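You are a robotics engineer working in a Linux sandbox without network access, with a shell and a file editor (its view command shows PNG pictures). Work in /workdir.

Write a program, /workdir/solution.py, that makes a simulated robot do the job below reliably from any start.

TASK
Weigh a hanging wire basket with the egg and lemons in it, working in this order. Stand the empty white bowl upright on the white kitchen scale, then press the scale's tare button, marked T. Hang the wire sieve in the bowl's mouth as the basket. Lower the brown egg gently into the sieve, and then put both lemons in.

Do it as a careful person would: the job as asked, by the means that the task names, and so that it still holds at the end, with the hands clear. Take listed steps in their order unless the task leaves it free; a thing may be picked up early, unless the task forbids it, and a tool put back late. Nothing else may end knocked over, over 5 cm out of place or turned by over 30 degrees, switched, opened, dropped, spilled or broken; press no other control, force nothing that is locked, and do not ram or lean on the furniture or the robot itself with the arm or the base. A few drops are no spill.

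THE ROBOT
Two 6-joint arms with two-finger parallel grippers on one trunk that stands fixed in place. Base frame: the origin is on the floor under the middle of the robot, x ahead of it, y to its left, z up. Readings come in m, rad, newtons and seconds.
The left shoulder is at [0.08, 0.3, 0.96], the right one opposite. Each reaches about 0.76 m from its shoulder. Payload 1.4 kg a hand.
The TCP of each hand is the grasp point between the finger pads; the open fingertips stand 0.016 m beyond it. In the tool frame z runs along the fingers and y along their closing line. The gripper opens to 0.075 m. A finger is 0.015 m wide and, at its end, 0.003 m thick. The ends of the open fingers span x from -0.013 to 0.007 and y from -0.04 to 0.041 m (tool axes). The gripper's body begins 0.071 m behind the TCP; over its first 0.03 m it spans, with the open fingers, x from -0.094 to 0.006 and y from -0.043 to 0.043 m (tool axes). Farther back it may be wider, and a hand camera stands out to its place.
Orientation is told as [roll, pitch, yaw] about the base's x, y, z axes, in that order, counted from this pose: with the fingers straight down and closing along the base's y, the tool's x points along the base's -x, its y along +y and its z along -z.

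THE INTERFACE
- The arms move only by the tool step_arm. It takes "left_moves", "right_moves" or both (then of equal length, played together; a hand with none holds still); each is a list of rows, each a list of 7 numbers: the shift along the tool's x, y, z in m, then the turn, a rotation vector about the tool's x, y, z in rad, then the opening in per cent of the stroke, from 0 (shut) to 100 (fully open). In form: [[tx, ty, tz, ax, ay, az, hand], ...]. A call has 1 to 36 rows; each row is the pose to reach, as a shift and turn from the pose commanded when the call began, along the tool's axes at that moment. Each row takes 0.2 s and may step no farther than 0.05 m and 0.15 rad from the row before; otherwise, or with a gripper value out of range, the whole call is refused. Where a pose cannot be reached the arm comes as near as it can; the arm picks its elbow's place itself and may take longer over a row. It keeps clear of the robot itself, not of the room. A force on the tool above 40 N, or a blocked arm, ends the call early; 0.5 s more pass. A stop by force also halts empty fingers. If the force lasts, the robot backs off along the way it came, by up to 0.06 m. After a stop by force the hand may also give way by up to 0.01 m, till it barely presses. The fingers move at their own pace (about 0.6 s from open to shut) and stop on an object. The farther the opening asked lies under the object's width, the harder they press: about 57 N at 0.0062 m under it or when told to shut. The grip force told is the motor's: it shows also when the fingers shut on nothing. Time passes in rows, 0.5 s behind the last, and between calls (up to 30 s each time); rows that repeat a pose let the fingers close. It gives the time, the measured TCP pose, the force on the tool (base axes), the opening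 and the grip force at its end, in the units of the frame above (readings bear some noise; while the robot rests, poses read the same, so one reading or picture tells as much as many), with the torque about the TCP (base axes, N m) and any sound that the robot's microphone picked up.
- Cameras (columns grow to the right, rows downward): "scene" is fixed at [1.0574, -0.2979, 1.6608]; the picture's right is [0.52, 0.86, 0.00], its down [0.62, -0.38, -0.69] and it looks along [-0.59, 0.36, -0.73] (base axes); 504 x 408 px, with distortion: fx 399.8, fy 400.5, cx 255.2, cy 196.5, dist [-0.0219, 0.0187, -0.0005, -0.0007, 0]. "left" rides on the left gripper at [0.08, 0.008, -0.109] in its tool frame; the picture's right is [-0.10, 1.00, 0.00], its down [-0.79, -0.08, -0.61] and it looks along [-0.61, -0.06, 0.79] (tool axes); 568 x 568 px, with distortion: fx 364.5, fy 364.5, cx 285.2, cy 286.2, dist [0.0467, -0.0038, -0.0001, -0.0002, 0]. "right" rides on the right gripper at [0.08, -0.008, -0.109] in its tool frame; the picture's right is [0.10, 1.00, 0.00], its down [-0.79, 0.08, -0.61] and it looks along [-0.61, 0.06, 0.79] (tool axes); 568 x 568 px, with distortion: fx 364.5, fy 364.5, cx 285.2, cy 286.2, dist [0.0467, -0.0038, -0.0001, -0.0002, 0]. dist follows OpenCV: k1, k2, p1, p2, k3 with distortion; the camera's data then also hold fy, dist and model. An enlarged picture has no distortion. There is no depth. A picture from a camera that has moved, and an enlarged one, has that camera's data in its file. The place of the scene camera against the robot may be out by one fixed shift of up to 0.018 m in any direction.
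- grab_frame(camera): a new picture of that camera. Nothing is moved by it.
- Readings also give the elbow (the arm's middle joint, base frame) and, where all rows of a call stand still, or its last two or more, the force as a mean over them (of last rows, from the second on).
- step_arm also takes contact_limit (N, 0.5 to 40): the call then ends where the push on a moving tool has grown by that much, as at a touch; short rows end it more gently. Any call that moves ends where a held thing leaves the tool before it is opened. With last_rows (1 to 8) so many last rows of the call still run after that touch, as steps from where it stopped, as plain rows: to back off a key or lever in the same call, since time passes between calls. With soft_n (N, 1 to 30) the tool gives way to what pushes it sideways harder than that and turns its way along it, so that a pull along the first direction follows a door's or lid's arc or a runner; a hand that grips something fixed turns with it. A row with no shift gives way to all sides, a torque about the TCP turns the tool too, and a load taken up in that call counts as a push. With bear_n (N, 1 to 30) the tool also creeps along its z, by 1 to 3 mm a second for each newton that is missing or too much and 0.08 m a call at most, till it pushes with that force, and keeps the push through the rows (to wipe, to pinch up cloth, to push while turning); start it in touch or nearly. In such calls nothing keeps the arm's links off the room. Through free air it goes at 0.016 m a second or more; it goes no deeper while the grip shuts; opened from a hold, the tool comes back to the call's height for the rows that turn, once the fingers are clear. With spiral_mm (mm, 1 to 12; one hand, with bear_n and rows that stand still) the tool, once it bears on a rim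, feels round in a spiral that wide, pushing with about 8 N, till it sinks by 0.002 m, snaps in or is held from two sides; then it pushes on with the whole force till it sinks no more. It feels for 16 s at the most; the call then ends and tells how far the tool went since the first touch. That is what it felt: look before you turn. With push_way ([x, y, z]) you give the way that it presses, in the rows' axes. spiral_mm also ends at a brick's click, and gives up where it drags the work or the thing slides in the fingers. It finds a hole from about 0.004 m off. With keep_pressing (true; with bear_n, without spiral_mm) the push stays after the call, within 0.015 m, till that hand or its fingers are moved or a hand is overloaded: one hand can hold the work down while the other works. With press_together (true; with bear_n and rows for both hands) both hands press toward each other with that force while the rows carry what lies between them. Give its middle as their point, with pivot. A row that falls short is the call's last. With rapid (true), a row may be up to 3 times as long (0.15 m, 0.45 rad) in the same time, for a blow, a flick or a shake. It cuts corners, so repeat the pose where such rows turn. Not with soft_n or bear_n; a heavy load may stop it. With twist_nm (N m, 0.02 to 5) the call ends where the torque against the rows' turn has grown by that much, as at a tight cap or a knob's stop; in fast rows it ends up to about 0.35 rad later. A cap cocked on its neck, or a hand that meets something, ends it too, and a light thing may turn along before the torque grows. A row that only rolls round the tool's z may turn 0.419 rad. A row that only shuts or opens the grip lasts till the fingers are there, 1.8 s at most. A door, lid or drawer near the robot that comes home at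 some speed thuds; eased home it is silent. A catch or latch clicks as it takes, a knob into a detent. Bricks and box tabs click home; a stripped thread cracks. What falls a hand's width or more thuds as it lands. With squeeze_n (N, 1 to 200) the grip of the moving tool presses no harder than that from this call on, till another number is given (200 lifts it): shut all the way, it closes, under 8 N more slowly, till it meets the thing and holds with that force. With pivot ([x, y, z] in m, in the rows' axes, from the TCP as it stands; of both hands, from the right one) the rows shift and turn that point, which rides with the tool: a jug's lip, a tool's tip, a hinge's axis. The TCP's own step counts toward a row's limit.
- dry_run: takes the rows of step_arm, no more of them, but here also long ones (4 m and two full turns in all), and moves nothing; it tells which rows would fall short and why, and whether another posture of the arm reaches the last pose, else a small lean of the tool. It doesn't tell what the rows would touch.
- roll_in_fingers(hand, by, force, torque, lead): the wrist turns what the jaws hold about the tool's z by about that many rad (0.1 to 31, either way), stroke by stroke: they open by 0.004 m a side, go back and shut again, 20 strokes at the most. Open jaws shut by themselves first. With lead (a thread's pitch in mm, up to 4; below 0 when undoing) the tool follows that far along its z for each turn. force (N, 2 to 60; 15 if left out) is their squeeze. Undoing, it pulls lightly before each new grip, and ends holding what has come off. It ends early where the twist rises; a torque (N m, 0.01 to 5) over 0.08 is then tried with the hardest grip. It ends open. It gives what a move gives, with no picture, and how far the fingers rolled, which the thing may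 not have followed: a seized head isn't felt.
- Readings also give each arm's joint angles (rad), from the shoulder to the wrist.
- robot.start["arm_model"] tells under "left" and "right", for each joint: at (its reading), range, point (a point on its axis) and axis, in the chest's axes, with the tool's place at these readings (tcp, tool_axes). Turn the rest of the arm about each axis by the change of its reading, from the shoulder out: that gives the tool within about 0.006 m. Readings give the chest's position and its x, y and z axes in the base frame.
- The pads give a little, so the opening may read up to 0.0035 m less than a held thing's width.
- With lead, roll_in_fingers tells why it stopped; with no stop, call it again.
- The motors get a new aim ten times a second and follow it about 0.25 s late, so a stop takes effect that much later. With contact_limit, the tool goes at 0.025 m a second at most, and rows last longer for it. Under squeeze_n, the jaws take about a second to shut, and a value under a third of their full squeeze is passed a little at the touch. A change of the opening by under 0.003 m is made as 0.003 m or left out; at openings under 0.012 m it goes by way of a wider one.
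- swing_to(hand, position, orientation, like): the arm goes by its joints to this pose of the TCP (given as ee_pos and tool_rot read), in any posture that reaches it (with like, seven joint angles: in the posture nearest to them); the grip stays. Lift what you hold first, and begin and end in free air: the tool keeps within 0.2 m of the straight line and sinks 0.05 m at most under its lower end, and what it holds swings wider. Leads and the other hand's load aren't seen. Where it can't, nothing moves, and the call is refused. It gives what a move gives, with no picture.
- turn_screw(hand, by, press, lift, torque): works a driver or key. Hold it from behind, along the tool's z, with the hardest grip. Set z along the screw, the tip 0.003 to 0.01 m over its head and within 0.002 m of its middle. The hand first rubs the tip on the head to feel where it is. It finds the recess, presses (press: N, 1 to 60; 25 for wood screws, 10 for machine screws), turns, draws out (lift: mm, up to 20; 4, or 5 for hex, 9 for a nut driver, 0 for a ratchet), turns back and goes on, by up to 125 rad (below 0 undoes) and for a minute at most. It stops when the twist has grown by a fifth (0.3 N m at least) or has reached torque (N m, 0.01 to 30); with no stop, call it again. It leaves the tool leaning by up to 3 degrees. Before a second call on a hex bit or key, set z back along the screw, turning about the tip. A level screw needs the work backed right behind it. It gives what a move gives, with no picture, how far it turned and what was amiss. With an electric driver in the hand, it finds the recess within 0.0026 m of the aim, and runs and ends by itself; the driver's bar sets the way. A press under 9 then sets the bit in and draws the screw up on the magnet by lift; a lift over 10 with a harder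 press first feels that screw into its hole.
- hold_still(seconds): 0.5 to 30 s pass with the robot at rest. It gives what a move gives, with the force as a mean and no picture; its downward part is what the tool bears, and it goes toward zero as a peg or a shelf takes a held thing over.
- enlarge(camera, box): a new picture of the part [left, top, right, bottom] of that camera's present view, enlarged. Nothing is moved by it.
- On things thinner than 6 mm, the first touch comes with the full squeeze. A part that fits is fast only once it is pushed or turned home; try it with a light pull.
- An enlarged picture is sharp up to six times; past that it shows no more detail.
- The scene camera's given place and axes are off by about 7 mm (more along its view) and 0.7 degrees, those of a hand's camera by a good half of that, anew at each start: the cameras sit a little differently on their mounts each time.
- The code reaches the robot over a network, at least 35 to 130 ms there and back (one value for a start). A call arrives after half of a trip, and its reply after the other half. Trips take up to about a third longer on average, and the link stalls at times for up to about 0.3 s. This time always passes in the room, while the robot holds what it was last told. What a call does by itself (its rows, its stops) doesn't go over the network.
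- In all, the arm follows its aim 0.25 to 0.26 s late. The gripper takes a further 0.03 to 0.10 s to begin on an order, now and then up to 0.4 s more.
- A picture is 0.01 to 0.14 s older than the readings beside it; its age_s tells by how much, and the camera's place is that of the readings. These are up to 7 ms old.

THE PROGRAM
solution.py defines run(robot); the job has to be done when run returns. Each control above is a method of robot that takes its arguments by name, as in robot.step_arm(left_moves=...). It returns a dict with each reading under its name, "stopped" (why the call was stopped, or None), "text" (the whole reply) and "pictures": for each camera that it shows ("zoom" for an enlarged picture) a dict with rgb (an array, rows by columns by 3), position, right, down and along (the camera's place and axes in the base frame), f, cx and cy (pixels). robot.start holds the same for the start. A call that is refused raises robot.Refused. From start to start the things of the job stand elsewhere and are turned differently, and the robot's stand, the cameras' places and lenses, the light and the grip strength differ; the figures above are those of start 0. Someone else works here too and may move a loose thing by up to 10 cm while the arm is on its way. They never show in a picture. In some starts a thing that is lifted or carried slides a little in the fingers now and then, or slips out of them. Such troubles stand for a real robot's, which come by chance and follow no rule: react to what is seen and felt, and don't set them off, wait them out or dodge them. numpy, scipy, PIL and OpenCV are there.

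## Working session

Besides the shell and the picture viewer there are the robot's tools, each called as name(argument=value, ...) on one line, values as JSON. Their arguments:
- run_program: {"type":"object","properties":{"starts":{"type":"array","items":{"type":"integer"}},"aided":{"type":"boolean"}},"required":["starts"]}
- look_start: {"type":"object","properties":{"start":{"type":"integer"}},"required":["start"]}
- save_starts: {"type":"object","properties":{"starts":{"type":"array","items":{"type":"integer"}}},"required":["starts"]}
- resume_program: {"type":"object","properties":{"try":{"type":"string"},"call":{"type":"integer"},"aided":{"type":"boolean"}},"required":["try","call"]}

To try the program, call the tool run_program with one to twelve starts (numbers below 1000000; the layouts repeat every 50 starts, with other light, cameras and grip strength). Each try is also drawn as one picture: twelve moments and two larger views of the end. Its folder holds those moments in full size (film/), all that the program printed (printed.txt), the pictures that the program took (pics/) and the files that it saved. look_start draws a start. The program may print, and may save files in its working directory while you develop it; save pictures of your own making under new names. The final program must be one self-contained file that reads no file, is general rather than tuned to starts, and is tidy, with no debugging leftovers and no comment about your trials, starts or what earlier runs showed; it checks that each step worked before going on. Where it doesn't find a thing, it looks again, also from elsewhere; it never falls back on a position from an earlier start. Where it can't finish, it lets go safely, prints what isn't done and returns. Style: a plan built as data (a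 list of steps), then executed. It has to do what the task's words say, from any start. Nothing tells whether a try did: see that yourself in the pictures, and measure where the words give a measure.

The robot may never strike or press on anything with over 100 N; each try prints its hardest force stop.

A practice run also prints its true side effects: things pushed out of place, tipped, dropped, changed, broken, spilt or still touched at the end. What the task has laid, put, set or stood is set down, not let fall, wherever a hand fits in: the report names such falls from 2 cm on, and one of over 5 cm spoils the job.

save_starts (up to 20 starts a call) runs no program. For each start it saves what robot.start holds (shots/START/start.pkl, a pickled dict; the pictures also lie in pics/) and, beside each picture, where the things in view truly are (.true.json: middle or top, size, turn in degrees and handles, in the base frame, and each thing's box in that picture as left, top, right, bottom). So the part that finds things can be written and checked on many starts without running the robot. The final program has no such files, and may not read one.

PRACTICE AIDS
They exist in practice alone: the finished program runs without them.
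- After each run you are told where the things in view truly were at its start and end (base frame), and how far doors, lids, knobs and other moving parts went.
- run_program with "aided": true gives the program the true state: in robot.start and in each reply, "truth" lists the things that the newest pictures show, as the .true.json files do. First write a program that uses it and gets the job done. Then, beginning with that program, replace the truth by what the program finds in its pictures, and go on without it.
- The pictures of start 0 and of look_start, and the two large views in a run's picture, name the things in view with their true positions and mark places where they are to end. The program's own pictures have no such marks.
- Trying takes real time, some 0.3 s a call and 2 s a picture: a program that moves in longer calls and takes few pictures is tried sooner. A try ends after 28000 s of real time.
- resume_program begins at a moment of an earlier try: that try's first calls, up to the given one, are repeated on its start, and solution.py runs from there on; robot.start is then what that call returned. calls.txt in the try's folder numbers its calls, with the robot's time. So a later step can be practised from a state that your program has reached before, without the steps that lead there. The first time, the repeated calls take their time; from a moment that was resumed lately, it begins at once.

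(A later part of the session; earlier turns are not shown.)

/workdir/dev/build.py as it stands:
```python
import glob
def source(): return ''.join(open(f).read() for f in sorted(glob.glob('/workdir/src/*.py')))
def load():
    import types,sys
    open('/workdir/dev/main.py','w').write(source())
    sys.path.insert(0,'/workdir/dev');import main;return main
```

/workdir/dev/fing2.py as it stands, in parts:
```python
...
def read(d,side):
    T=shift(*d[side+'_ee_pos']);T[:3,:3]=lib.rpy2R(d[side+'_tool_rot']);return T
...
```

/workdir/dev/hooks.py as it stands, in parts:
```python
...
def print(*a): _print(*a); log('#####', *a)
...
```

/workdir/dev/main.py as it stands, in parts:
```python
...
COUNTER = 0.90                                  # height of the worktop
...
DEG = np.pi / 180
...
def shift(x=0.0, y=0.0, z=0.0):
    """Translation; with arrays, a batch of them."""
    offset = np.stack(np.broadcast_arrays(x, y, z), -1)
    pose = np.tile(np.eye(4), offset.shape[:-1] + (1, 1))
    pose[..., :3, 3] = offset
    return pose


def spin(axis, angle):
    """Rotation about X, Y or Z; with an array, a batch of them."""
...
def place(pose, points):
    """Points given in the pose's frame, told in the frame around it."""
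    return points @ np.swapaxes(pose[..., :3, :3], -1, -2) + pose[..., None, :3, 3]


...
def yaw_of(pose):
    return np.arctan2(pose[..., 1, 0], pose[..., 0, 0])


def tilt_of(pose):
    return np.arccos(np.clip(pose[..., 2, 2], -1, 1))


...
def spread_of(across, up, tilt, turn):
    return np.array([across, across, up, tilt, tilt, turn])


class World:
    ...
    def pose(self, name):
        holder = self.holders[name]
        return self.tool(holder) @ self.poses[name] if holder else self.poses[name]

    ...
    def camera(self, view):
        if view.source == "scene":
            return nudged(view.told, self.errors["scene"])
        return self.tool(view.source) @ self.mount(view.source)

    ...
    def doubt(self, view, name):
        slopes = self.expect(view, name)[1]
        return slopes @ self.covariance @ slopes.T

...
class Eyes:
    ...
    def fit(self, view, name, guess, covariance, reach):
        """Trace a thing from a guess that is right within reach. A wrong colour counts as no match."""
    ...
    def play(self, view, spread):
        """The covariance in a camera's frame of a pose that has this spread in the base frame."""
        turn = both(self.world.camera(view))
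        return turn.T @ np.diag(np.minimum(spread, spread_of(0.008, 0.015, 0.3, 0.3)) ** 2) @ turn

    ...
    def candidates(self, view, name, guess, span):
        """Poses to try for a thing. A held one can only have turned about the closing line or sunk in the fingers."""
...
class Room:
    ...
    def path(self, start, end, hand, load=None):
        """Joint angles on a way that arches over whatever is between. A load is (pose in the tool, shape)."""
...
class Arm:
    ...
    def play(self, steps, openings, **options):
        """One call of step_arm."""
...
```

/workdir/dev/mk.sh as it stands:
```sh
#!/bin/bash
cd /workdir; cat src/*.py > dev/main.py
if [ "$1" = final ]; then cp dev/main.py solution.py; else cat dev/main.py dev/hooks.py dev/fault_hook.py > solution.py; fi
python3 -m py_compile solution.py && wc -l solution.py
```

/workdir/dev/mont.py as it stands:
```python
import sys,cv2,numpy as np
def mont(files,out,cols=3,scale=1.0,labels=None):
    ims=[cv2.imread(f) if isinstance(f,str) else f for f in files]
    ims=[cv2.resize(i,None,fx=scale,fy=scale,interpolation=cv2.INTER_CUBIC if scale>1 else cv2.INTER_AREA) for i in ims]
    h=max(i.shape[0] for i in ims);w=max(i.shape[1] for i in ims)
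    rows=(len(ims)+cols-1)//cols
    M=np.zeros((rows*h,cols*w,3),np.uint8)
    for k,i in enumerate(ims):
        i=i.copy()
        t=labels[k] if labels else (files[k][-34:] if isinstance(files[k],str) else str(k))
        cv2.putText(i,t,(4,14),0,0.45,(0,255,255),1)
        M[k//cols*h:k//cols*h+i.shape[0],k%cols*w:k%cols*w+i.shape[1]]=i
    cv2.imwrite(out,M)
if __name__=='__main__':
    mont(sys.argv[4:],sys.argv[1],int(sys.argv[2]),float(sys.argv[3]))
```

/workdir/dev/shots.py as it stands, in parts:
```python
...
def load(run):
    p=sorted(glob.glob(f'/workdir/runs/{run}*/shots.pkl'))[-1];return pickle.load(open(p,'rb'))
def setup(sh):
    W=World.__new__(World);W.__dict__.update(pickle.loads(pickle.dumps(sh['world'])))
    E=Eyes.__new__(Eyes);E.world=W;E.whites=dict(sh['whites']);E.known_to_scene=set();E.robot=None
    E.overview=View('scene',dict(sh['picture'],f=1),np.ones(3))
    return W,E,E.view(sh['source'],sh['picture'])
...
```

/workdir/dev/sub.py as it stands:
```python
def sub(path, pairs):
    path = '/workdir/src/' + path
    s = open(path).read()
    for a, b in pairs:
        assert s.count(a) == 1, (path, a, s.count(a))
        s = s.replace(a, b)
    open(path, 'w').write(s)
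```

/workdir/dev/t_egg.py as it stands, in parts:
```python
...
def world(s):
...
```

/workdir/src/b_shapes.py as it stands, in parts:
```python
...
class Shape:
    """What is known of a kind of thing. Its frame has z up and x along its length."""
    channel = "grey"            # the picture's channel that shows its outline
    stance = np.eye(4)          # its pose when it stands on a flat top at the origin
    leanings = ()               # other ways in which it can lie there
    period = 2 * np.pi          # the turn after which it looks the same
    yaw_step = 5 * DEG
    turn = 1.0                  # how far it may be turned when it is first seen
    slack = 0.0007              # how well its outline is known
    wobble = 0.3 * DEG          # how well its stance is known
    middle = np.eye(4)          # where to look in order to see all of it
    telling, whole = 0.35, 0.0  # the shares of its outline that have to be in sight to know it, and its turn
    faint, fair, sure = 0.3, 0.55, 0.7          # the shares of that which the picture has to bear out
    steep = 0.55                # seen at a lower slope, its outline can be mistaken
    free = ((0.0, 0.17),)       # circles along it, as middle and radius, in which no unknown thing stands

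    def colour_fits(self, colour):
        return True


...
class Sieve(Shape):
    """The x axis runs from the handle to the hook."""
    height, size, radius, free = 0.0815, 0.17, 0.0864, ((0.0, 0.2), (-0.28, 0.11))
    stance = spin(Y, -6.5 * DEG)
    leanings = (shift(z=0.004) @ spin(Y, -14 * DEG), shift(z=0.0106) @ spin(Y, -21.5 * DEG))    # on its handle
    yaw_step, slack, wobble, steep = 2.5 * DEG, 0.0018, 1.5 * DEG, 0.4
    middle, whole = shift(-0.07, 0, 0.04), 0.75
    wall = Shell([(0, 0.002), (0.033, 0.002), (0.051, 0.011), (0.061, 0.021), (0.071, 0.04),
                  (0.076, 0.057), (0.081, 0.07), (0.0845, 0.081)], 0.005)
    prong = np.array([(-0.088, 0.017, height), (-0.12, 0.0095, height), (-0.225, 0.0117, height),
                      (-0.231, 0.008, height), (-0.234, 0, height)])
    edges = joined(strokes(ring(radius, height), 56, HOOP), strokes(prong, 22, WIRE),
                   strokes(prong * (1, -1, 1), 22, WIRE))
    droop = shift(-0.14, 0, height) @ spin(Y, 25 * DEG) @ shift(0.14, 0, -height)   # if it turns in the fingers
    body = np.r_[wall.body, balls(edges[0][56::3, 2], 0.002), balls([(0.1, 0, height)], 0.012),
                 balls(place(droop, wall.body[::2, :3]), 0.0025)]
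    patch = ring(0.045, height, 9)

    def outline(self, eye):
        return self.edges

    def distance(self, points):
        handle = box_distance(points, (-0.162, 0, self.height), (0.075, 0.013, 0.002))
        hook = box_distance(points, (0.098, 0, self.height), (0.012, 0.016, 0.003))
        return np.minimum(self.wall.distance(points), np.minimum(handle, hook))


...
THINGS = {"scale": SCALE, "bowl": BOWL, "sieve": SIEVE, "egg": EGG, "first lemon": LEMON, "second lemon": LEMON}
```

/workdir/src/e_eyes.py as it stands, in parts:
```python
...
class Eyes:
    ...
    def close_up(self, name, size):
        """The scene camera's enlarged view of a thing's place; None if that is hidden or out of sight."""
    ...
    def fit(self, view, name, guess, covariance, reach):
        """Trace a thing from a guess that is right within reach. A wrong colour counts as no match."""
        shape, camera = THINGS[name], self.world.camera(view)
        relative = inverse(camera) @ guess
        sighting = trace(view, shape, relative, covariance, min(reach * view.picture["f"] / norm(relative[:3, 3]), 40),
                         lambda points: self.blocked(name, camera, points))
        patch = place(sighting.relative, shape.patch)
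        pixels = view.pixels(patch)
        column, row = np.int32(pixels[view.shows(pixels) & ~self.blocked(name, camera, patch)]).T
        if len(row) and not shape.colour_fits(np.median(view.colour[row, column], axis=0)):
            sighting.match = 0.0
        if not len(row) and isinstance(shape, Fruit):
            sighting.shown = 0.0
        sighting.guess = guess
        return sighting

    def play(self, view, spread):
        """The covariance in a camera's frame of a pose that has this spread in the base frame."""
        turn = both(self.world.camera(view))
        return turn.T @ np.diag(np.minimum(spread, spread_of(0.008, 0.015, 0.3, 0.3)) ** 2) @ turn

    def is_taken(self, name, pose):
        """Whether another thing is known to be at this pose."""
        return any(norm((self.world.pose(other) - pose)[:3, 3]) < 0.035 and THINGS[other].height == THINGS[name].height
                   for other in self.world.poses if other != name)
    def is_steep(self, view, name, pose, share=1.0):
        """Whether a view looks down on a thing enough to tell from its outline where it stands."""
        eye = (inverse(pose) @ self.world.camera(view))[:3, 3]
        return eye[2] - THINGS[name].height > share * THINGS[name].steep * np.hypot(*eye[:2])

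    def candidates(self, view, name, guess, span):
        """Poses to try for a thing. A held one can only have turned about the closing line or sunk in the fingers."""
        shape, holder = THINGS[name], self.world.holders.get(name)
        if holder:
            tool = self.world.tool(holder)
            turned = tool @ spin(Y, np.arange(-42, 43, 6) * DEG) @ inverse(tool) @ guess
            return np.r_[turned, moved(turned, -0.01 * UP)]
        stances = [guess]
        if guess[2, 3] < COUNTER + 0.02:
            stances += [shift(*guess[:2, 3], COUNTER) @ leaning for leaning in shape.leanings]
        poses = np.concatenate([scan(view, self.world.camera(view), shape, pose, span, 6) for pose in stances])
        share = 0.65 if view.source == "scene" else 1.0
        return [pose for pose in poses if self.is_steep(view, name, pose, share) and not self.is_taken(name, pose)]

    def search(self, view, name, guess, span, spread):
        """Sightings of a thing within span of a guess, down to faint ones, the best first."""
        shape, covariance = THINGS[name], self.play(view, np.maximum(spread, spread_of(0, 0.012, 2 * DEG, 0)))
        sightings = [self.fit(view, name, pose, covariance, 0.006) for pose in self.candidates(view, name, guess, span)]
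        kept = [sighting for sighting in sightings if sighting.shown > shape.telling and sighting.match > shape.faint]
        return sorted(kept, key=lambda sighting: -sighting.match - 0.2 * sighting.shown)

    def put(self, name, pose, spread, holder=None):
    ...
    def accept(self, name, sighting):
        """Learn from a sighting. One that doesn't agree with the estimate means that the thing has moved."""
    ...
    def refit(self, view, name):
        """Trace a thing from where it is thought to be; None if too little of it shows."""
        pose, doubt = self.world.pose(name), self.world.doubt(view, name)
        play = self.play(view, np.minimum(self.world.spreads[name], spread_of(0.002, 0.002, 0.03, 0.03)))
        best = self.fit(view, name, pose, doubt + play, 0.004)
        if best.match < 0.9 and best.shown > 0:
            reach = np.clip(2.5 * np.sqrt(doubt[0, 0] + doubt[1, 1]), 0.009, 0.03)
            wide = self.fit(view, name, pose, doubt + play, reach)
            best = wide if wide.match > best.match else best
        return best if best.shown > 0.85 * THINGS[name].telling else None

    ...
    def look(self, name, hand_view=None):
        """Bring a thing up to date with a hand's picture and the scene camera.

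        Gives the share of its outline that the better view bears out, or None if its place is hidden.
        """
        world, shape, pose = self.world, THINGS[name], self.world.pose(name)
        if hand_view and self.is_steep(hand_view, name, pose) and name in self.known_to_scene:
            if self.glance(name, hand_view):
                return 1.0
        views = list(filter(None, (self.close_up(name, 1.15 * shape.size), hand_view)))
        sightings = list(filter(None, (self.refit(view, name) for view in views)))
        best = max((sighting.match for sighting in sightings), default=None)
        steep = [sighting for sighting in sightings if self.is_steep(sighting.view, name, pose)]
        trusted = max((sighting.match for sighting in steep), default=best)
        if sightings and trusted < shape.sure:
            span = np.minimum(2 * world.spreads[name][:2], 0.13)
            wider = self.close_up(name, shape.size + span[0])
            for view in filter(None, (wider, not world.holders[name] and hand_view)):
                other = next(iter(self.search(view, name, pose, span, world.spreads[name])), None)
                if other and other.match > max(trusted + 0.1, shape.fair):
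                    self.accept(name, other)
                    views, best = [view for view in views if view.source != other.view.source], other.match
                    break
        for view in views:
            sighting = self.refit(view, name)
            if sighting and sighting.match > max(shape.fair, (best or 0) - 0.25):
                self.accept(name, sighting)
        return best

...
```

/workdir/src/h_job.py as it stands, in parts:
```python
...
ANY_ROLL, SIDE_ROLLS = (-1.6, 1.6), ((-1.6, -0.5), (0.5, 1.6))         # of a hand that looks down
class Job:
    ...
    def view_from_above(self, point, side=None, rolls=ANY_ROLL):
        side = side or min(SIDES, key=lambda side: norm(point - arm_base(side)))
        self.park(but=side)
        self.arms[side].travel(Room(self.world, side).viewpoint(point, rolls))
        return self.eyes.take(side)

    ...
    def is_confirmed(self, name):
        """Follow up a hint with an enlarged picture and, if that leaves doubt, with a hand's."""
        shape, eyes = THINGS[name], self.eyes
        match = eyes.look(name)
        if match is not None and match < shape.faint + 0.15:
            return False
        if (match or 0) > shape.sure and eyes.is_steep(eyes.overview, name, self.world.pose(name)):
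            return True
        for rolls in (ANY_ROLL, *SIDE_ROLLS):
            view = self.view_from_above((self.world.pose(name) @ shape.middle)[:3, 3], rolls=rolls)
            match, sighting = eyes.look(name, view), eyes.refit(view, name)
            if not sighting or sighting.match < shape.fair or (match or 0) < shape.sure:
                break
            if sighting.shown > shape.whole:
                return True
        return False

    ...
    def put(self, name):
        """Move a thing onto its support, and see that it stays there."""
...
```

View /workdir/view/a.png

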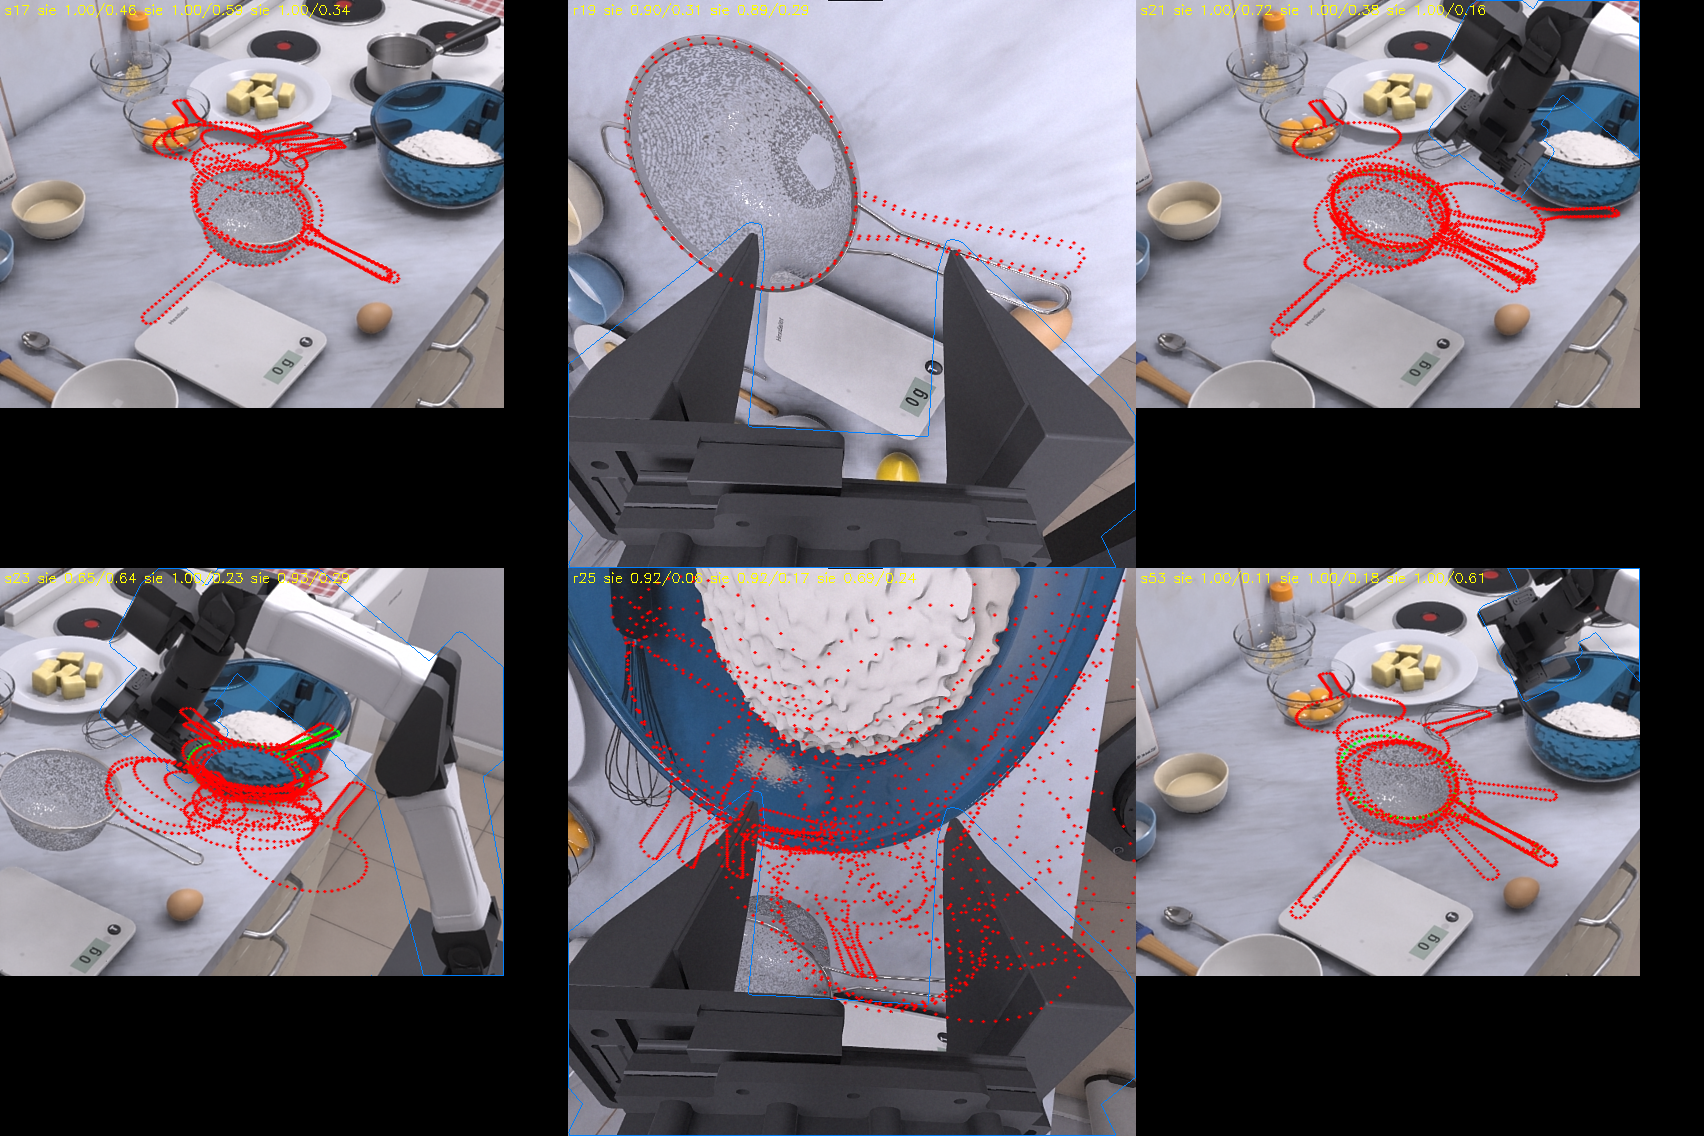

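```bash
cd /workdir/dev && cat > /tmp/t1.py <<'EOF'
import sys; sys.path.insert(0,'/workdir/dev')
from shots import *
import time
S={s['call']:s for s in load(sys.argv[1])}
for c in map(int,sys.argv[2:]):
    W,E,v=setup(S[c]); n='sieve'
    sp=W.spreads[n]; span=np.minimum(2*sp[:2],.13); cam=W.camera(v)
    cov=E.play(v,np.maximum(sp,spread_of(0,.012,2*DEG,0)))
    t=time.time()
    print('call',c,'guess',W.pose(n)[:3,3]*1e3,np.degrees([yaw_of(W.pose(n)),tilt_of(W.pose(n))]))
    for p in E.candidates(v,n,W.pose(n),span):
        o=''
        for reach in (.006,.012):
            f=E.fit(v,n,p,cov,reach); q=cam@f.relative
            o+=f' -> {q[:3,3]*1e3} {np.degrees([yaw_of(q),tilt_of(q)])} {f.shown:.2f}/{f.match:.2f}'
        if abs(yaw_of(p))<.4: print('  ',p[:3,3]*1e3,np.degrees([yaw_of(p),tilt_of(p)]),o)
    print(time.time()-t)
EOF
python3 /tmp/t1.py 020_start252 17 19 21 53; python3 /tmp/t1.py 020_start101 9 13;  sed -n 1,25p /workdir/runs/020_start101/log.txt | sed -e 's/\[s[0-9].*\] at/ at/' -e 's/\[[lr][0-9].*\] at/ at/' | cut -c1-200;  sed -n 10,25p /workdir/runs/020_start209/log.txt | sed -e 's/\[s[0-9].*\] at/ at/' -e 's/\[[lr][0-9].*\] at/ at/' | cut -c1-200
```

```text
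call 17 guess [ 680. -238.  904.] [12.5 14. ]
   [ 688. -250.  904.] [ 7.5 14. ]  -> [ 688.  -249.6  898.7] [ 8.3 13.1] 1.00/0.46 -> [ 688.8 -250.1  895.5] [ 8.4 12.6] 1.00/0.51
   [ 676. -220.  904.] [17.5 14. ]  -> [ 670.  -227.3  911.2] [11.  13.5] 1.00/0.59 -> [ 671.8 -227.7  912.1] [10.8 13.8] 1.00/0.55
   [ 688. -250.  904.] [ 7.5 14. ]  -> [ 688.  -249.6  898.7] [ 8.3 13.1] 1.00/0.46 -> [ 688.8 -250.1  895.5] [ 8.4 12.6] 1.00/0.51
   [ 676. -220.  904.] [17.5 14. ]  -> [ 670.  -227.3  911.2] [11.  13.5] 1.00/0.59 -> [ 671.8 -227.7  912.1] [10.8 13.8] 1.00/0.55
   [ 698.  -246.   910.6] [15.  21.5]  -> [ 699.2 -242.4  906.1] [16.4 20.5] 1.00/0.36 -> [ 696.5 -243.4  905.4] [16.6 20.6] 1.00/0.41
7.171987533569336
call 19 guess [ 682.  -242.2  903.7] [ 7.5 11.8]
   [ 690.  -238.2  903.7] [-2.5 11.8]  -> [ 681.8 -235.9  912. ] [-1.2 11.4] 0.79/0.84 -> [ 681.7 -234.6  911.2] [-1.  11.3] 0.79/0.84
   [ 692.  -230.2  903.7] [22.5 11.8]  -> [ 685.8 -230.4  907.1] [16.4 11.6] 0.93/0.00 -> [ 683.1 -233.   909.5] [ 6.6 11.6] 0.89/0.22
   [ 684.  -230.2  903.7] [ 7.5 11.8]  -> [ 681.6 -233.3  910.4] [ 7.1 11. ] 0.89/0.26 -> [ 681.4 -233.4  910.6] [ 5.8 11. ] 0.89/0.29
   [ 692.  -240.2  904. ] [-5. 14.]  -> [ 686.9 -236.8  908. ] [-3.3 13.5] 0.77/0.75 -> [ 684.9 -236.   910.8] [-2.2 13.1] 0.78/0.86
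   [ 694.  -230.2  904. ] [22.5 14. ]  -> [ 691.  -229.7  905. ] [16.1 13.6] 0.93/0.00 -> [ 686.4 -232.6  908.3] [12.  13.4] 0.93/0.00
   [ 692.  -236.2  904. ] [ 5. 14.]  -> [ 688.  -237.4  907.2] [ 2.8 13.9] 0.89/0.30 -> [ 686.5 -234.2  908.7] [ 4.1 13.4] 0.88/0.25
   [ 692.  -224.2  904. ] [-20.  14.]  -> [ 690.3 -222.6  902.6] [-20.4  13.7] 0.78/0.48 -> [ 690.3 -222.9  902.9] [-22.4  13.9] 0.79/0.50
   [ 694.  -240.2  910.6] [-7.5 21.5]  -> [ 694.6 -239.4  913.5] [-6.6 20.2] 0.78/0.52 -> [ 695.3 -238.2  911.9] [-6.4 20.4] 0.78/0.52
   [ 694.  -226.2  910.6] [22.5 21.5]  -> [ 692.5 -225.3  919.4] [21.7 21.3] 0.92/0.00 -> [ 692.9 -226.5  922.2] [18.9 21.5] 0.93/0.00
   [ 694.  -232.2  910.6] [ 2.5 21.5]  -> [ 693.7 -231.6  921.4] [ 4.1 21.3] 0.89/0.20 -> [ 697.5 -235.5  905. ] [-1.  20.3] 0.89/0.33
6.056079149246216
call 21 guess [ 682.  -242.2  903.7] [ 7.5 11.8]
   [ 684.  -250.2  903.7] [ 5.  11.8]  -> [ 683.4 -250.3  896.9] [4.7 9.4] 1.00/0.72 -> [ 683.1 -250.3  897.1] [4.5 9.2] 1.00/0.76
   [ 680.  -240.2  903.7] [15.  11.8]  -> [ 680.1 -241.8  901.5] [13.  10.6] 1.00/0.38 -> [ 678.3 -242.7  903. ] [11.7  9.8] 1.00/0.40
   [ 670.  -192.2  903.7] [22.5 11.8]  -> [ 672.1 -190.6  902.6] [21.5 11.7] 1.00/0.36 -> [ 672.1 -190.6  902.5] [21.4 11.7] 1.00/0.36
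   [ 686.  -252.2  903.7] [-5.  11.8]  -> [ 684.4 -252.3  901.8] [-2.8 10.5] 1.00/0.30 -> [ 684.2 -252.6  901.1] [-2.5 10.3] 1.00/0.33
   [ 690.  -250.2  904. ] [ 7.5 14. ]  -> [ 689.8 -249.9  898.8] [ 8.8 13.3] 1.00/0.45 -> [ 688.9 -250.7  896.2] [ 8.2 12.4] 1.00/0.54
   [ 678.  -224.2  904. ] [17.5 14. ]  -> [ 675.1 -230.8  910.5] [10.4 13.5] 1.00/0.50 -> [ 675.2 -230.7  911.3] [10.4 13.7] 1.00/0.46
   [ 692.  -230.2  910.6] [20.  21.5]  -> [ 691.8 -231.   913.2] [19.1 21.3] 1.00/0.48 -> [ 691.9 -231.2  913.5] [18.8 21.2] 1.00/0.46
   [ 698.  -258.2  910.6] [10.  21.5]  -> [ 700.1 -256.8  908.2] [11.9 21. ] 1.00/0.32 -> [ 699.9 -251.5  900.8] [15.9 20.4] 1.00/0.42
7.569334268569946
call 53 guess [ 692. -250.  900.] [-10.    6.5]
   [ 676. -252.  900.] [0.  6.5]  -> [ 676.4 -248.8  900.5] [1.1 6.5] 1.00/0.93 -> [ 676.3 -248.8  900.5] [1.1 6.5] 1.00/0.93
   [ 676. -248.  900.] [10.   6.5]  -> [ 675.3 -247.4  901.6] [7.5 6.4] 1.00/0.44 -> [ 675.3 -247.5  901.6] [7.5 6.4] 1.00/0.44
   [ 676. -252.  900.] [-10.    6.5]  -> [ 677.  -250.7  899.5] [-6.   6.1] 1.00/0.44 -> [ 677.  -250.8  899.5] [-6.  6.] 1.00/0.44
   [ 690. -252.  904.] [ 7.5 14. ]  -> [ 688.9 -251.9  902.3] [ 6.3 12.6] 1.00/0.61 -> [ 690.  -251.5  898.4] [ 7.7 12.7] 1.00/0.47
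   [ 676. -224.  904.] [17.5 14. ]  -> [ 671.9 -229.8  910. ] [10.7 13.4] 1.00/0.57 -> [ 677.3 -228.7  917.3] [ 8.4 13.2] 1.00/0.46
   [ 652. -248.  904.] [ 7.5 14. ]  -> [ 656.3 -246.   906.7] [ 6.6 13.8] 1.00/0.34 -> [ 664.  -241.1  908.9] [ 6.7 12.7] 1.00/0.45
   [ 700.  -248.   910.6] [15.  21.5]  -> [ 703.1 -244.7  910. ] [14.8 20.7] 1.00/0.44 -> [ 702.7 -244.7  910.9] [14.4 20.5] 1.00/0.42
   [ 658.  -240.   910.6] [15.  21.5]  -> [ 660.8 -238.1  911.3] [15. 21.] 1.00/0.39 -> [ 663.7 -237.9  912.1] [14.5 20.7] 1.00/0.40
7.58958101272583
call 9 guess [ 606. -192.  900.] [-90.    6.5]
   [ 612. -190.  900.] [0.  6.5]  -> [ 610.8 -190.   900.5] [-0.4  6.9] 1.00/0.59 -> [ 614.3 -189.9  903.6] [0.8 5.3] 1.00/0.77
   [ 618. -190.  904.] [-2.5 14. ]  -> [ 617.1 -190.6  904.5] [-2.5 12.7] 1.00/0.60 -> [ 617.1 -190.6  904.5] [-2.5 12.7] 1.00/0.60
   [ 622.  -182.   910.6] [22.5 21.5]  -> [ 624.7 -181.   911.6] [22.9 20.7] 1.00/0.10 -> [ 624.6 -180.8  911.2] [23.  20.7] 1.00/0.10
   [ 622.  -192.   910.6] [-5.  21.5]  -> [ 622.2 -189.3  911.6] [-4.7 20.9] 1.00/0.60 -> [ 622.3 -189.3  911.9] [-4.5 20.6] 1.00/0.58
   [ 624.  -186.   910.6] [12.5 21.5]  -> [ 624.  -184.   911.3] [12.5 21.2] 1.00/0.00 -> [ 623.9 -183.4  910.5] [10.9 20.9] 1.00/0.00
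5.8019537925720215
call 13 guess [ 607.3 -192.7  900.1] [-91.    5.4]
   [ 611.3 -188.7  900.1] [1.5 5.4]  -> [ 611.6 -190.9  902.8] [0.2 5.5] 0.77/0.68 -> [ 612.7 -193.4  908.6] [0.5 4.6] 0.77/0.79
   [ 623.3 -186.7  904. ] [17.5 14. ]  -> [ 626.7 -187.1  904.7] [17.  13.3] 1.00/0.09 -> [ 626.4 -187.8  907.1] [15.4 13.2] 1.00/0.13
   [ 623.3 -180.7  910.6] [22.5 21.5]  -> [ 624.3 -181.5  911.3] [21.4 21. ] 1.00/0.11 -> [ 624.4 -179.3  908.6] [21.7 20.8] 1.00/0.12
   [ 641.3 -190.7  910.6] [10.  21.5]  -> [ 642.2 -188.3  908.3] [10.7 21.2] 1.00/0.12 -> [ 642.7 -189.1  909.3] [10.  21.4] 1.00/0.08
5.942924976348877
[  0   0.0] ##### find the things
[  1   3.0]   travel left to [ 284.8  381.8 1093.4] tilt 37 off [ 0.1 -2.8  1.6] 0.8 clr 11/99 F [ 0.6 -0.1 -1. ] w 75.0 g 0.1
[  2   6.2]   travel right to [ 284.8 -381.8 1093.4] tilt 37 off [-2.4 -1.  -0.2] 0.4 clr 23/99 F [-0.6 -2.   2.4] w 75.0 g 0.0
[  4   6.2] look scale 0.86  at [500.5  13.4 900. ] yaw 0 tilt 0.0 err [-9.5  3.4 -0. ]
[  4   6.2] find scale [] at [500.5  13.4 900. ] yaw 0 tilt 0.0 err [-9.5  3.4 -0. ]
[  6   6.2] look bowl 1.0  at [522.1 211.5 900. ] yaw -0 tilt 0.1 err [-7.9  1.5  0. ]
[  6   6.2] find bowl [] at [522.1 211.5 900. ] yaw -0 tilt 0.1 err [-7.9  1.5  0. ]
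[  9   6.2] look sieve 0.58  at [ 607.3 -192.7  900.1] yaw -91 tilt 5.4 err [58.6 64.6  2.5]
[ 10  33.3]   travel right to [ 540.4 -166.9 1083.1] tilt 28 off [1.  0.1 3.5] 0.7 clr 53/99 F [-7.5 -3.  -5.2] w 75.0 g 0.1
[ 13  33.3] look sieve 0.68  at [ 613.9 -188.4  900.3] yaw -0 tilt 5.6 err [-3.6  1.6  2.5]
[ 15  33.3] look sieve 0.41  at [530. 182. 900.] yaw 172 tilt 6.5 err [ 47.7 363.1   1.1]
[ 17  33.3] look sieve 0.48  at [654.  232.  910.6] yaw 162 tilt 21.5 err [178.5 398.5  -7.6]
[ 18  59.8]   travel right to [ 284.8 -381.8 1093.4] tilt 37 off [ 1.6 -0.1  0.9] 0.7 clr 45/99 F [-0.2 -1.1  1.1] w 75.0 g 0.1
[ 19  63.6]   travel left to [ 598.7  184.2 1087.7] tilt 38 off [1.8 7.3 3.9] 0.9 clr 56/99 F [ 3.3 -0.1  2. ] w 75.0 g 0.1
[ 22  63.6] look sieve 0.57  at [641.8 264.2 910.6] yaw 167 tilt 21.7 err [168.2 437.2  -7.8]
[ 24  63.6] look sieve 0.29  at [832.   60.  910.6] yaw -125 tilt 21.5 err [326.8 314.   -7.6]
[ 25  86.5]   travel left to [ 284.8  381.8 1093.4] tilt 37 off [ 2.9  0.4 -1.2] 0.4 clr 57/99 F [ 2.2 -0.6  3.2] w 75.0 g 0.1
[ 26  90.4]   travel right to [ 368.4 -263.8 1099.6] tilt 22 off [-0.7 -0.8 -0.3] 0.9 clr 42/99 F [-1.1 -1.2 -1.9] w 75.0 g 0.0
[ 28  90.4] look sieve 0.82  at [ 615.6 -187.3  900.2] yaw 0 tilt 5.8 err [-2.1  2.6  2.1]
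[ 28  90.4] find sieve [] at [ 615.6 -187.3  900.2] yaw 0 tilt 5.8 err [-2.1  2.6  2.1]
[ 29 107.5]   travel right to [ 284.8 -381.8 1093.4] tilt 37 off [0.6 3.4 1.3] 1.0 clr 41/99 F [1.2 1.1 2.9] w 75.0 g 0.0
[ 31 107.5] look egg 0.96  at [ 368.6 -136.3  921. ] yaw 77 tilt 0.0 err [-1.4  3.7  1. ]
[ 31 107.5] find egg [] at [ 368.6 -136.3  921. ] yaw 77 tilt 0.0 err [-1.4  3.7  1. ]
[ 33 107.5] look first lemon 1.0  at [386.7 261.9 928.4] yaw -115 tilt 0.6 err [-3.3  3.9 -0.6]
[ 33 107.5] find first lemon [] at [386.7 261.9 928.4] yaw -115 tilt 0.6 err [-3.3  3.9 -0.6]
[  8  12.9] ##### find the things
[  9  17.4]   travel left to [ 141.8  524.8 1093.4] tilt 37 off [2.9 0.3 2. ] 1.0 clr 58/99 F [3.2 2.5 4.4] w 75.0 g 0.1
[ 10  19.3]   travel right to [ 284.8 -381.8 1093.4] tilt 37 off [0.9 0.7 4.6] 1.0 clr 34/99 F [1.3 0.8 2. ] w 75.0 g 0.0
[ 12  19.3] look scale 0.88  at [627.5 -59.2 900. ] yaw 1 tilt 0.0 err [17.5 30.8 -0. ]
[ 12  19.3] find scale [] at [627.5 -59.2 900. ] yaw 1 tilt 0.0 err [17.5 30.8 -0. ]
[ 14  19.3] look bowl 0.98  at [642.  138.2 900.1] yaw -0 tilt 0.1 err [12.  28.2  0.1]
[ 14  19.3] find bowl [] at [642.  138.2 900.1] yaw -0 tilt 0.1 err [12.  28.2  0.1]
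[ 17  19.3] look sieve 0.41  at [616. 166. 900.] yaw 35 tilt 6.5 err [-89.9 416.8   1.1]
[ 19  19.3] look sieve 0.53  at [ 576. -492.  900.] yaw 97 tilt 6.5 err [ -65.1 -269.7    1.1]
[ 20  55.1]   travel right to [ 498.1 -540.6 1084.8] tilt 30 off [-4.1 -0.7  7. ] 1.4 clr 57/99 F [1.9 1.5 2. ] w 75.0 g 0.0
[ 23  55.1] look sieve 0.54  at [ 576. -492.  900.] yaw 97 tilt 6.5 err [ -65.1 -269.7    1.1]
[ 24  55.1] look sieve 0.86  at [ 738.9 -253.5  900.1] yaw 0 tilt 6.0 err [21.1 35.6  1.8]
[ 24  55.1] find sieve [] at [ 738.9 -253.5  900.1] yaw 0 tilt 6.0 err [21.1 35.6  1.8]
[ 25  73.6]   travel right to [ 284.8 -381.8 1093.4] tilt 37 off [-0.1 -4.1 -1.5] 1.1 clr 50/99 F [ 1.1 -1.5  3.6] w 75.0 g 0.0
[ 27  73.6] look egg 0.81  at [ 491.8 -210.   921. ] yaw -103 tilt 0.2 err [21.8 30.   1. ]
[ 27  73.6] find egg [] at [ 491.8 -210.   921. ] yaw -103 tilt 0.2 err [21.8 30.   1. ]
```

```bash
cd /workdir && cp -r src /tmp/src_before021 && cat > /tmp/e.py <<'EOF'
exec(open('/workdir/dev/sub.py').read())
sub('b_shapes.py', [
("""    leanings = ()               # other ways in which it can lie there
""", """    leanings = ()               # all the ways in which it can lie there, if there are several
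"""),
("""    leanings = (shift(z=0.004) @ spin(Y, -14 * DEG), shift(z=0.0106) @ spin(Y, -21.5 * DEG))    # on its handle
""", """    leanings = (stance, shift(z=0.004) @ spin(Y, -14 * DEG), shift(z=0.0106) @ spin(Y, -21.5 * DEG))
"""),
])
sub('e_eyes.py', [
("""        sighting.guess = guess
        return sighting

""", """        sighting.guess = guess
        return sighting

    def improved(self, sighting, name, covariance, reach):
        \"\"\"A sighting, or a better one that is traced from the same guess with a longer reach.\"\"\"
        if sighting.match >= 0.9 or not sighting.shown:
            return sighting
        wide = self.fit(sighting.view, name, sighting.guess, covariance, reach)
        return wide if wide.match > sighting.match else sighting

"""),
("""        stances = [guess]
        if guess[2, 3] < COUNTER + 0.02:
            stances += [shift(*guess[:2, 3], COUNTER) @ leaning for leaning in shape.leanings]
""", """        stances = [guess]
        if shape.leanings and guess[2, 3] < COUNTER + 0.02:
            stances = shift(*guess[:2, 3], COUNTER) @ shape.leanings
"""),
("""        \"\"\"Sightings of a thing within span of a guess, down to faint ones, the best first.\"\"\"
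""", """        \"\"\"Sightings of a thing within span of a guess, down to faint ones.\"\"\"
"""),
("""        kept = [sighting for sighting in sightings if sighting.shown > shape.telling and sighting.match > shape.faint]
        return sorted(kept, key=lambda sighting: -sighting.match - 0.2 * sighting.shown)
""", """        kept = [self.improved(sighting, name, covariance, 0.012) for sighting in sightings
                if sighting.match > shape.faint]
        return [sighting for sighting in kept if sighting.shown > shape.telling]

    def span(self, name):
        \"\"\"How far a thing may have got from its place.\"\"\"
        return np.minimum(2 * self.world.spreads[name][:2], 0.13)

    def nearby(self, name, *views):
        \"\"\"The best sighting of a thing around its place, preferring those that show much of it.\"\"\"
        def worth(sighting):
            return sighting.match + 0.2 * (sighting.shown + (sighting.shown > THINGS[name].whole))

        around = self.world.pose(name), self.span(name), self.world.spreads[name]
        return max((sighting for view in filter(None, views) for sighting in self.search(view, name, *around)),
                   key=worth, default=None)
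"""),
("""        best = self.fit(view, name, pose, doubt + play, 0.004)
        if best.match < 0.9 and best.shown > 0:
            reach = np.clip(2.5 * np.sqrt(doubt[0, 0] + doubt[1, 1]), 0.009, 0.03)
            wide = self.fit(view, name, pose, doubt + play, reach)
            best = wide if wide.match > best.match else best
""", """        reach = np.clip(2.5 * np.sqrt(doubt[0, 0] + doubt[1, 1]), 0.009, 0.03)
        best = self.improved(self.fit(view, name, pose, doubt + play, 0.004), name, doubt + play, reach)
"""),
("""            span = np.minimum(2 * world.spreads[name][:2], 0.13)
            wider = self.close_up(name, shape.size + span[0])
            for view in filter(None, (wider, not world.holders[name] and hand_view)):
                other = next(iter(self.search(view, name, pose, span, world.spreads[name])), None)
                if other and other.match > max(trusted + 0.1, shape.fair):
                    self.accept(name, other)
                    views, best = [view for view in views if view.source != other.view.source], other.match
                    break
""", """            wider = self.close_up(name, shape.size + self.span(name)[0])
            other = self.nearby(name, wider, not world.holders[name] and hand_view)
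            if other and other.match > max(trusted + 0.1, shape.fair):
                self.accept(name, other)
                views, best = [view for view in views if view.source != other.view.source], other.match
"""),
])
sub('h_job.py', [
("""        if (match or 0) > shape.sure and eyes.is_steep(eyes.overview, name, self.world.pose(name)):
            return True
        for rolls in (ANY_ROLL, *SIDE_ROLLS):
            view = self.view_from_above((self.world.pose(name) @ shape.middle)[:3, 3], rolls=rolls)
            match, sighting = eyes.look(name, view), eyes.refit(view, name)
            if not sighting or sighting.match < shape.fair or (match or 0) < shape.sure:
                break
            if sighting.shown > shape.whole:
                return True
""", """        if (match or 0) > shape.sure + 0.08 and eyes.is_steep(eyes.overview, name, self.world.pose(name)):
            return True
        for rolls in (ANY_ROLL, *SIDE_ROLLS):
            view = self.view_from_above((self.world.pose(name) @ shape.middle)[:3, 3], rolls=rolls)
            sighting = eyes.nearby(name, view)
            if not sighting or sighting.match < shape.fair:
                break
            eyes.accept(name, sighting)
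            if sighting.shown > shape.whole and max(sighting.match, match or 0) > shape.sure:
                return True
"""),
("""with an enlarged picture and, if that leaves doubt, with a hand's.""", """with an enlarged picture and, if that leaves doubt, with a hand's pictures."""),
])
EOF
python3 /tmp/e.py && dev/mk.sh && cd dev && cat > /tmp/t2.py <<'EOF'
import sys; sys.path.insert(0,'/workdir/dev')
from shots import *
import time
for a in sys.argv[1:]:
    run,cs=a.split(':'); S={s['call']:s for s in load(run)}
    for c in map(int,cs.split(',')):
        W,E,v=setup(S[c]); n=S[c]['fits'][0]['name']; t=time.time(); f=E.nearby(n,v)
        q=f and W.camera(v)@f.relative
        print(run,c,v.source,n,'guess',W.pose(n)[:3,3]*1e3,np.degrees([yaw_of(W.pose(n)),tilt_of(W.pose(n))]),f and f'-> {q[:3,3]*1e3} {np.degrees([yaw_of(q),tilt_of(q)])} {f.shown:.2f}/{f.match:.2f}',f'{time.time()-t:.1f}s')
EOF
python3 /tmp/t2.py 020_start252:17,19,21,23,25,27,29,32,37,47,49 020_start101:9,11,13,17,20,22 020_start209:19,21,23
```

```text
1857 solution.py
020_start252 17 scene sieve guess [ 680. -238.  904.] [12.5 14. ] -> [ 671.4 -247.6  903.1] [0.4 6.2] 1.00/0.91 6.6s
020_start252 19 right sieve guess [ 682.  -242.2  903.7] [ 7.5 11.8] -> [ 676.7 -235.   913.1] [0.8 8.5] 0.79/0.91 5.3s
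020_start252 21 scene sieve guess [ 682.  -242.2  903.7] [ 7.5 11.8] -> [ 675.  -248.   902.4] [1.  6.5] 1.00/0.93 6.6s
020_start252 23 scene sieve guess [ 452. -444.  900.] [150.    6.5] -> [ 411.7 -342.7  910.3] [92.4 22.2] 1.00/0.39 6.8s
020_start252 25 right sieve guess [ 453.4 -444.5  900. ] [146.5   6.1] -> [ 514.1 -328.7  902.1] [137.    6.4] 0.64/0.33 4.5s
020_start252 27 scene sieve guess [ 453.4 -444.5  900. ] [146.5   6.1] -> [ 452.3 -443.3  900.3] [147.8   6.3] 1.00/0.57 7.1s
020_start252 29 scene sieve guess [648. 290. 900.] [-155.     6.5] -> [553.8 170.6 905.4] [-177.    12.5] 1.00/0.49 6.1s
020_start252 32 left sieve guess [648. 290. 900.] [-155.     6.5] -> [659.3 288.8 907.7] [-156.1   13.9] 0.95/0.49 5.5s
020_start252 37 left sieve guess [398. 156. 904.] [102.5  14. ] -> [272.7 152.1 902.1] [87.1  6.2] 0.58/0.44 4.8s
020_start252 47 scene sieve guess [ 668. -464.  900.] [-32.5   6.5] -> [ 725.8 -419.   903.8] [125.5  13.6] 0.81/0.58 7.5s
020_start252 49 right sieve guess [ 725.6 -418.5  904. ] [125.5  13.7] None 5.5s
020_start101 9 scene sieve guess [ 606. -192.  900.] [-90.    6.5] -> [ 614.3 -189.9  903.6] [0.8 5.3] 1.00/0.77 5.8s
020_start101 11 right sieve guess [ 607.3 -192.7  900.1] [-91.    5.4] -> [ 620.7 -195.4  903.7] [-2.   7.1] 0.57/1.00 5.2s
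020_start101 13 scene sieve guess [ 607.3 -192.7  900.1] [-91.    5.4] -> [ 614.7 -193.5  909.5] [0.  5.9] 0.77/0.84 5.9s
020_start101 17 scene sieve guess [654.  232.  910.6] [162.5  21.5] -> [529.1 177.9 904.6] [-178.4   14.2] 1.00/0.50 6.9s
020_start101 20 left sieve guess [654.  232.  910.6] [162.5  21.5] -> [632.3 286.3 901.5] [157.4  14.5] 0.85/0.63 5.9s
020_start101 22 scene sieve guess [654.  232.  910.6] [162.5  21.5] -> [527.5 175.  903.9] [-177.6   14.2] 0.94/0.51 6.7s
020_start209 19 scene sieve guess [ 576. -492.  900.] [97.5  6.5] -> [ 587.  -586.7  901.5] [92.8  5.5] 1.00/0.55 8.0s
020_start209 21 right sieve guess [ 576. -492.  900.] [97.5  6.5] -> [ 686.6 -609.2  896.6] [-155.1    7.5] 0.82/0.43 5.4s
020_start209 23 scene sieve guess [ 576. -492.  900.] [97.5  6.5] -> [ 700.8 -435.2  902.4] [170.7  14.4] 1.00/0.51 8.1s
```

```bash
cd /workdir && cat > /tmp/e.py <<'EOF'
exec(open('/workdir/dev/sub.py').read())
sub('h_job.py', [
("""            eyes.accept(name, sighting)
            if sighting.shown > shape.whole and max(sighting.match, match or 0) > shape.sure:
                return True
""", """            if sighting.shown > shape.whole and max(sighting.match, match or 0) > shape.sure:
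                eyes.accept(name, sighting)
                return True
            eyes.put(name, sighting.guess, self.world.spreads[name])
"""),
])
EOF
python3 /tmp/e.py; cat dev/faults.py dev/fault_hook.py
```

```text
"faults.py layout=name:phase:share ... : write the dev hook that forces a drop"
import sys,json,glob
T={}
for a in sys.argv[1:]:
    s,f=a.split('=');n,p,x=f.split(':')
    th=json.load(open(glob.glob(f'/workdir/shots/{int(s)%50}/pics/*scene.true.json')[0]))['things']
    key=round(sum(t['centre'][0]+3*t['centre'][1] for t in th if t['name']=='lemon'),3)
    T[key]=({'l1':'first lemon','l2':'second lemon'}.get(n,n),p,float(x))
open('/workdir/dev/fault_hook.py','w').write('FAULTS = %r\n'%T+'''
@wrap(Arm, 'follow')
def _(f, s, way, pace):
    if 'fault' not in STATE:
        key = sum(l[0] + 3 * l[1] for l in STATE['truth'].get('lemons', []))
        STATE['fault'] = next((v for k, v in FAULTS.items() if abs(k - key) < .0025), None)
    F = STATE['fault']
    if not F or s.load != F[0] or (F[1] == 'carry') != (pace == CARRYING and len(way) > 20): return f(s, way, pace)
    STATE['fault'] = None
    f(s, way[:max(int(F[2] * len(way)), 2)], pace)
    if F[1] == 'lift': f(s, np.array([s.world.joints(s.side), way[-1]]), pace)
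    print('FORCED DROP', F, s.world.pose(s.load)[:3, 3] * 1e3)
    w = min(s.world.openings[s.side] + .012, .075) / .075 * 100
    rep = s.robot.step_arm(**{s.side + '_moves': [[0] * 6 + [w]] * 4})
    rep = s.robot.step_arm(**{s.side + '_moves': [[0] * 6 + [0]] * 4})
    s.world.note(rep); s.world.forget(s.load)
    raise Setback('left the tool (forced)')
''' if T else '')
print(T)
```

```bash
cd /workdir && python3 dev/faults.py 3=sieve:lift:1 4=l1:carry:0.2 5=egg:lift:1 6=bowl:lift:1 7=l2:carry:0.9 && dev/mk.sh
```

```text
{1.782: ('sieve', 'lift', 1.0), 1.91: ('first lemon', 'carry', 0.2), 2.196: ('egg', 'lift', 1.0), 2.354: ('bowl', 'lift', 1.0), 1.871: ('second lemon', 'carry', 0.9)}
1876 solution.py
```

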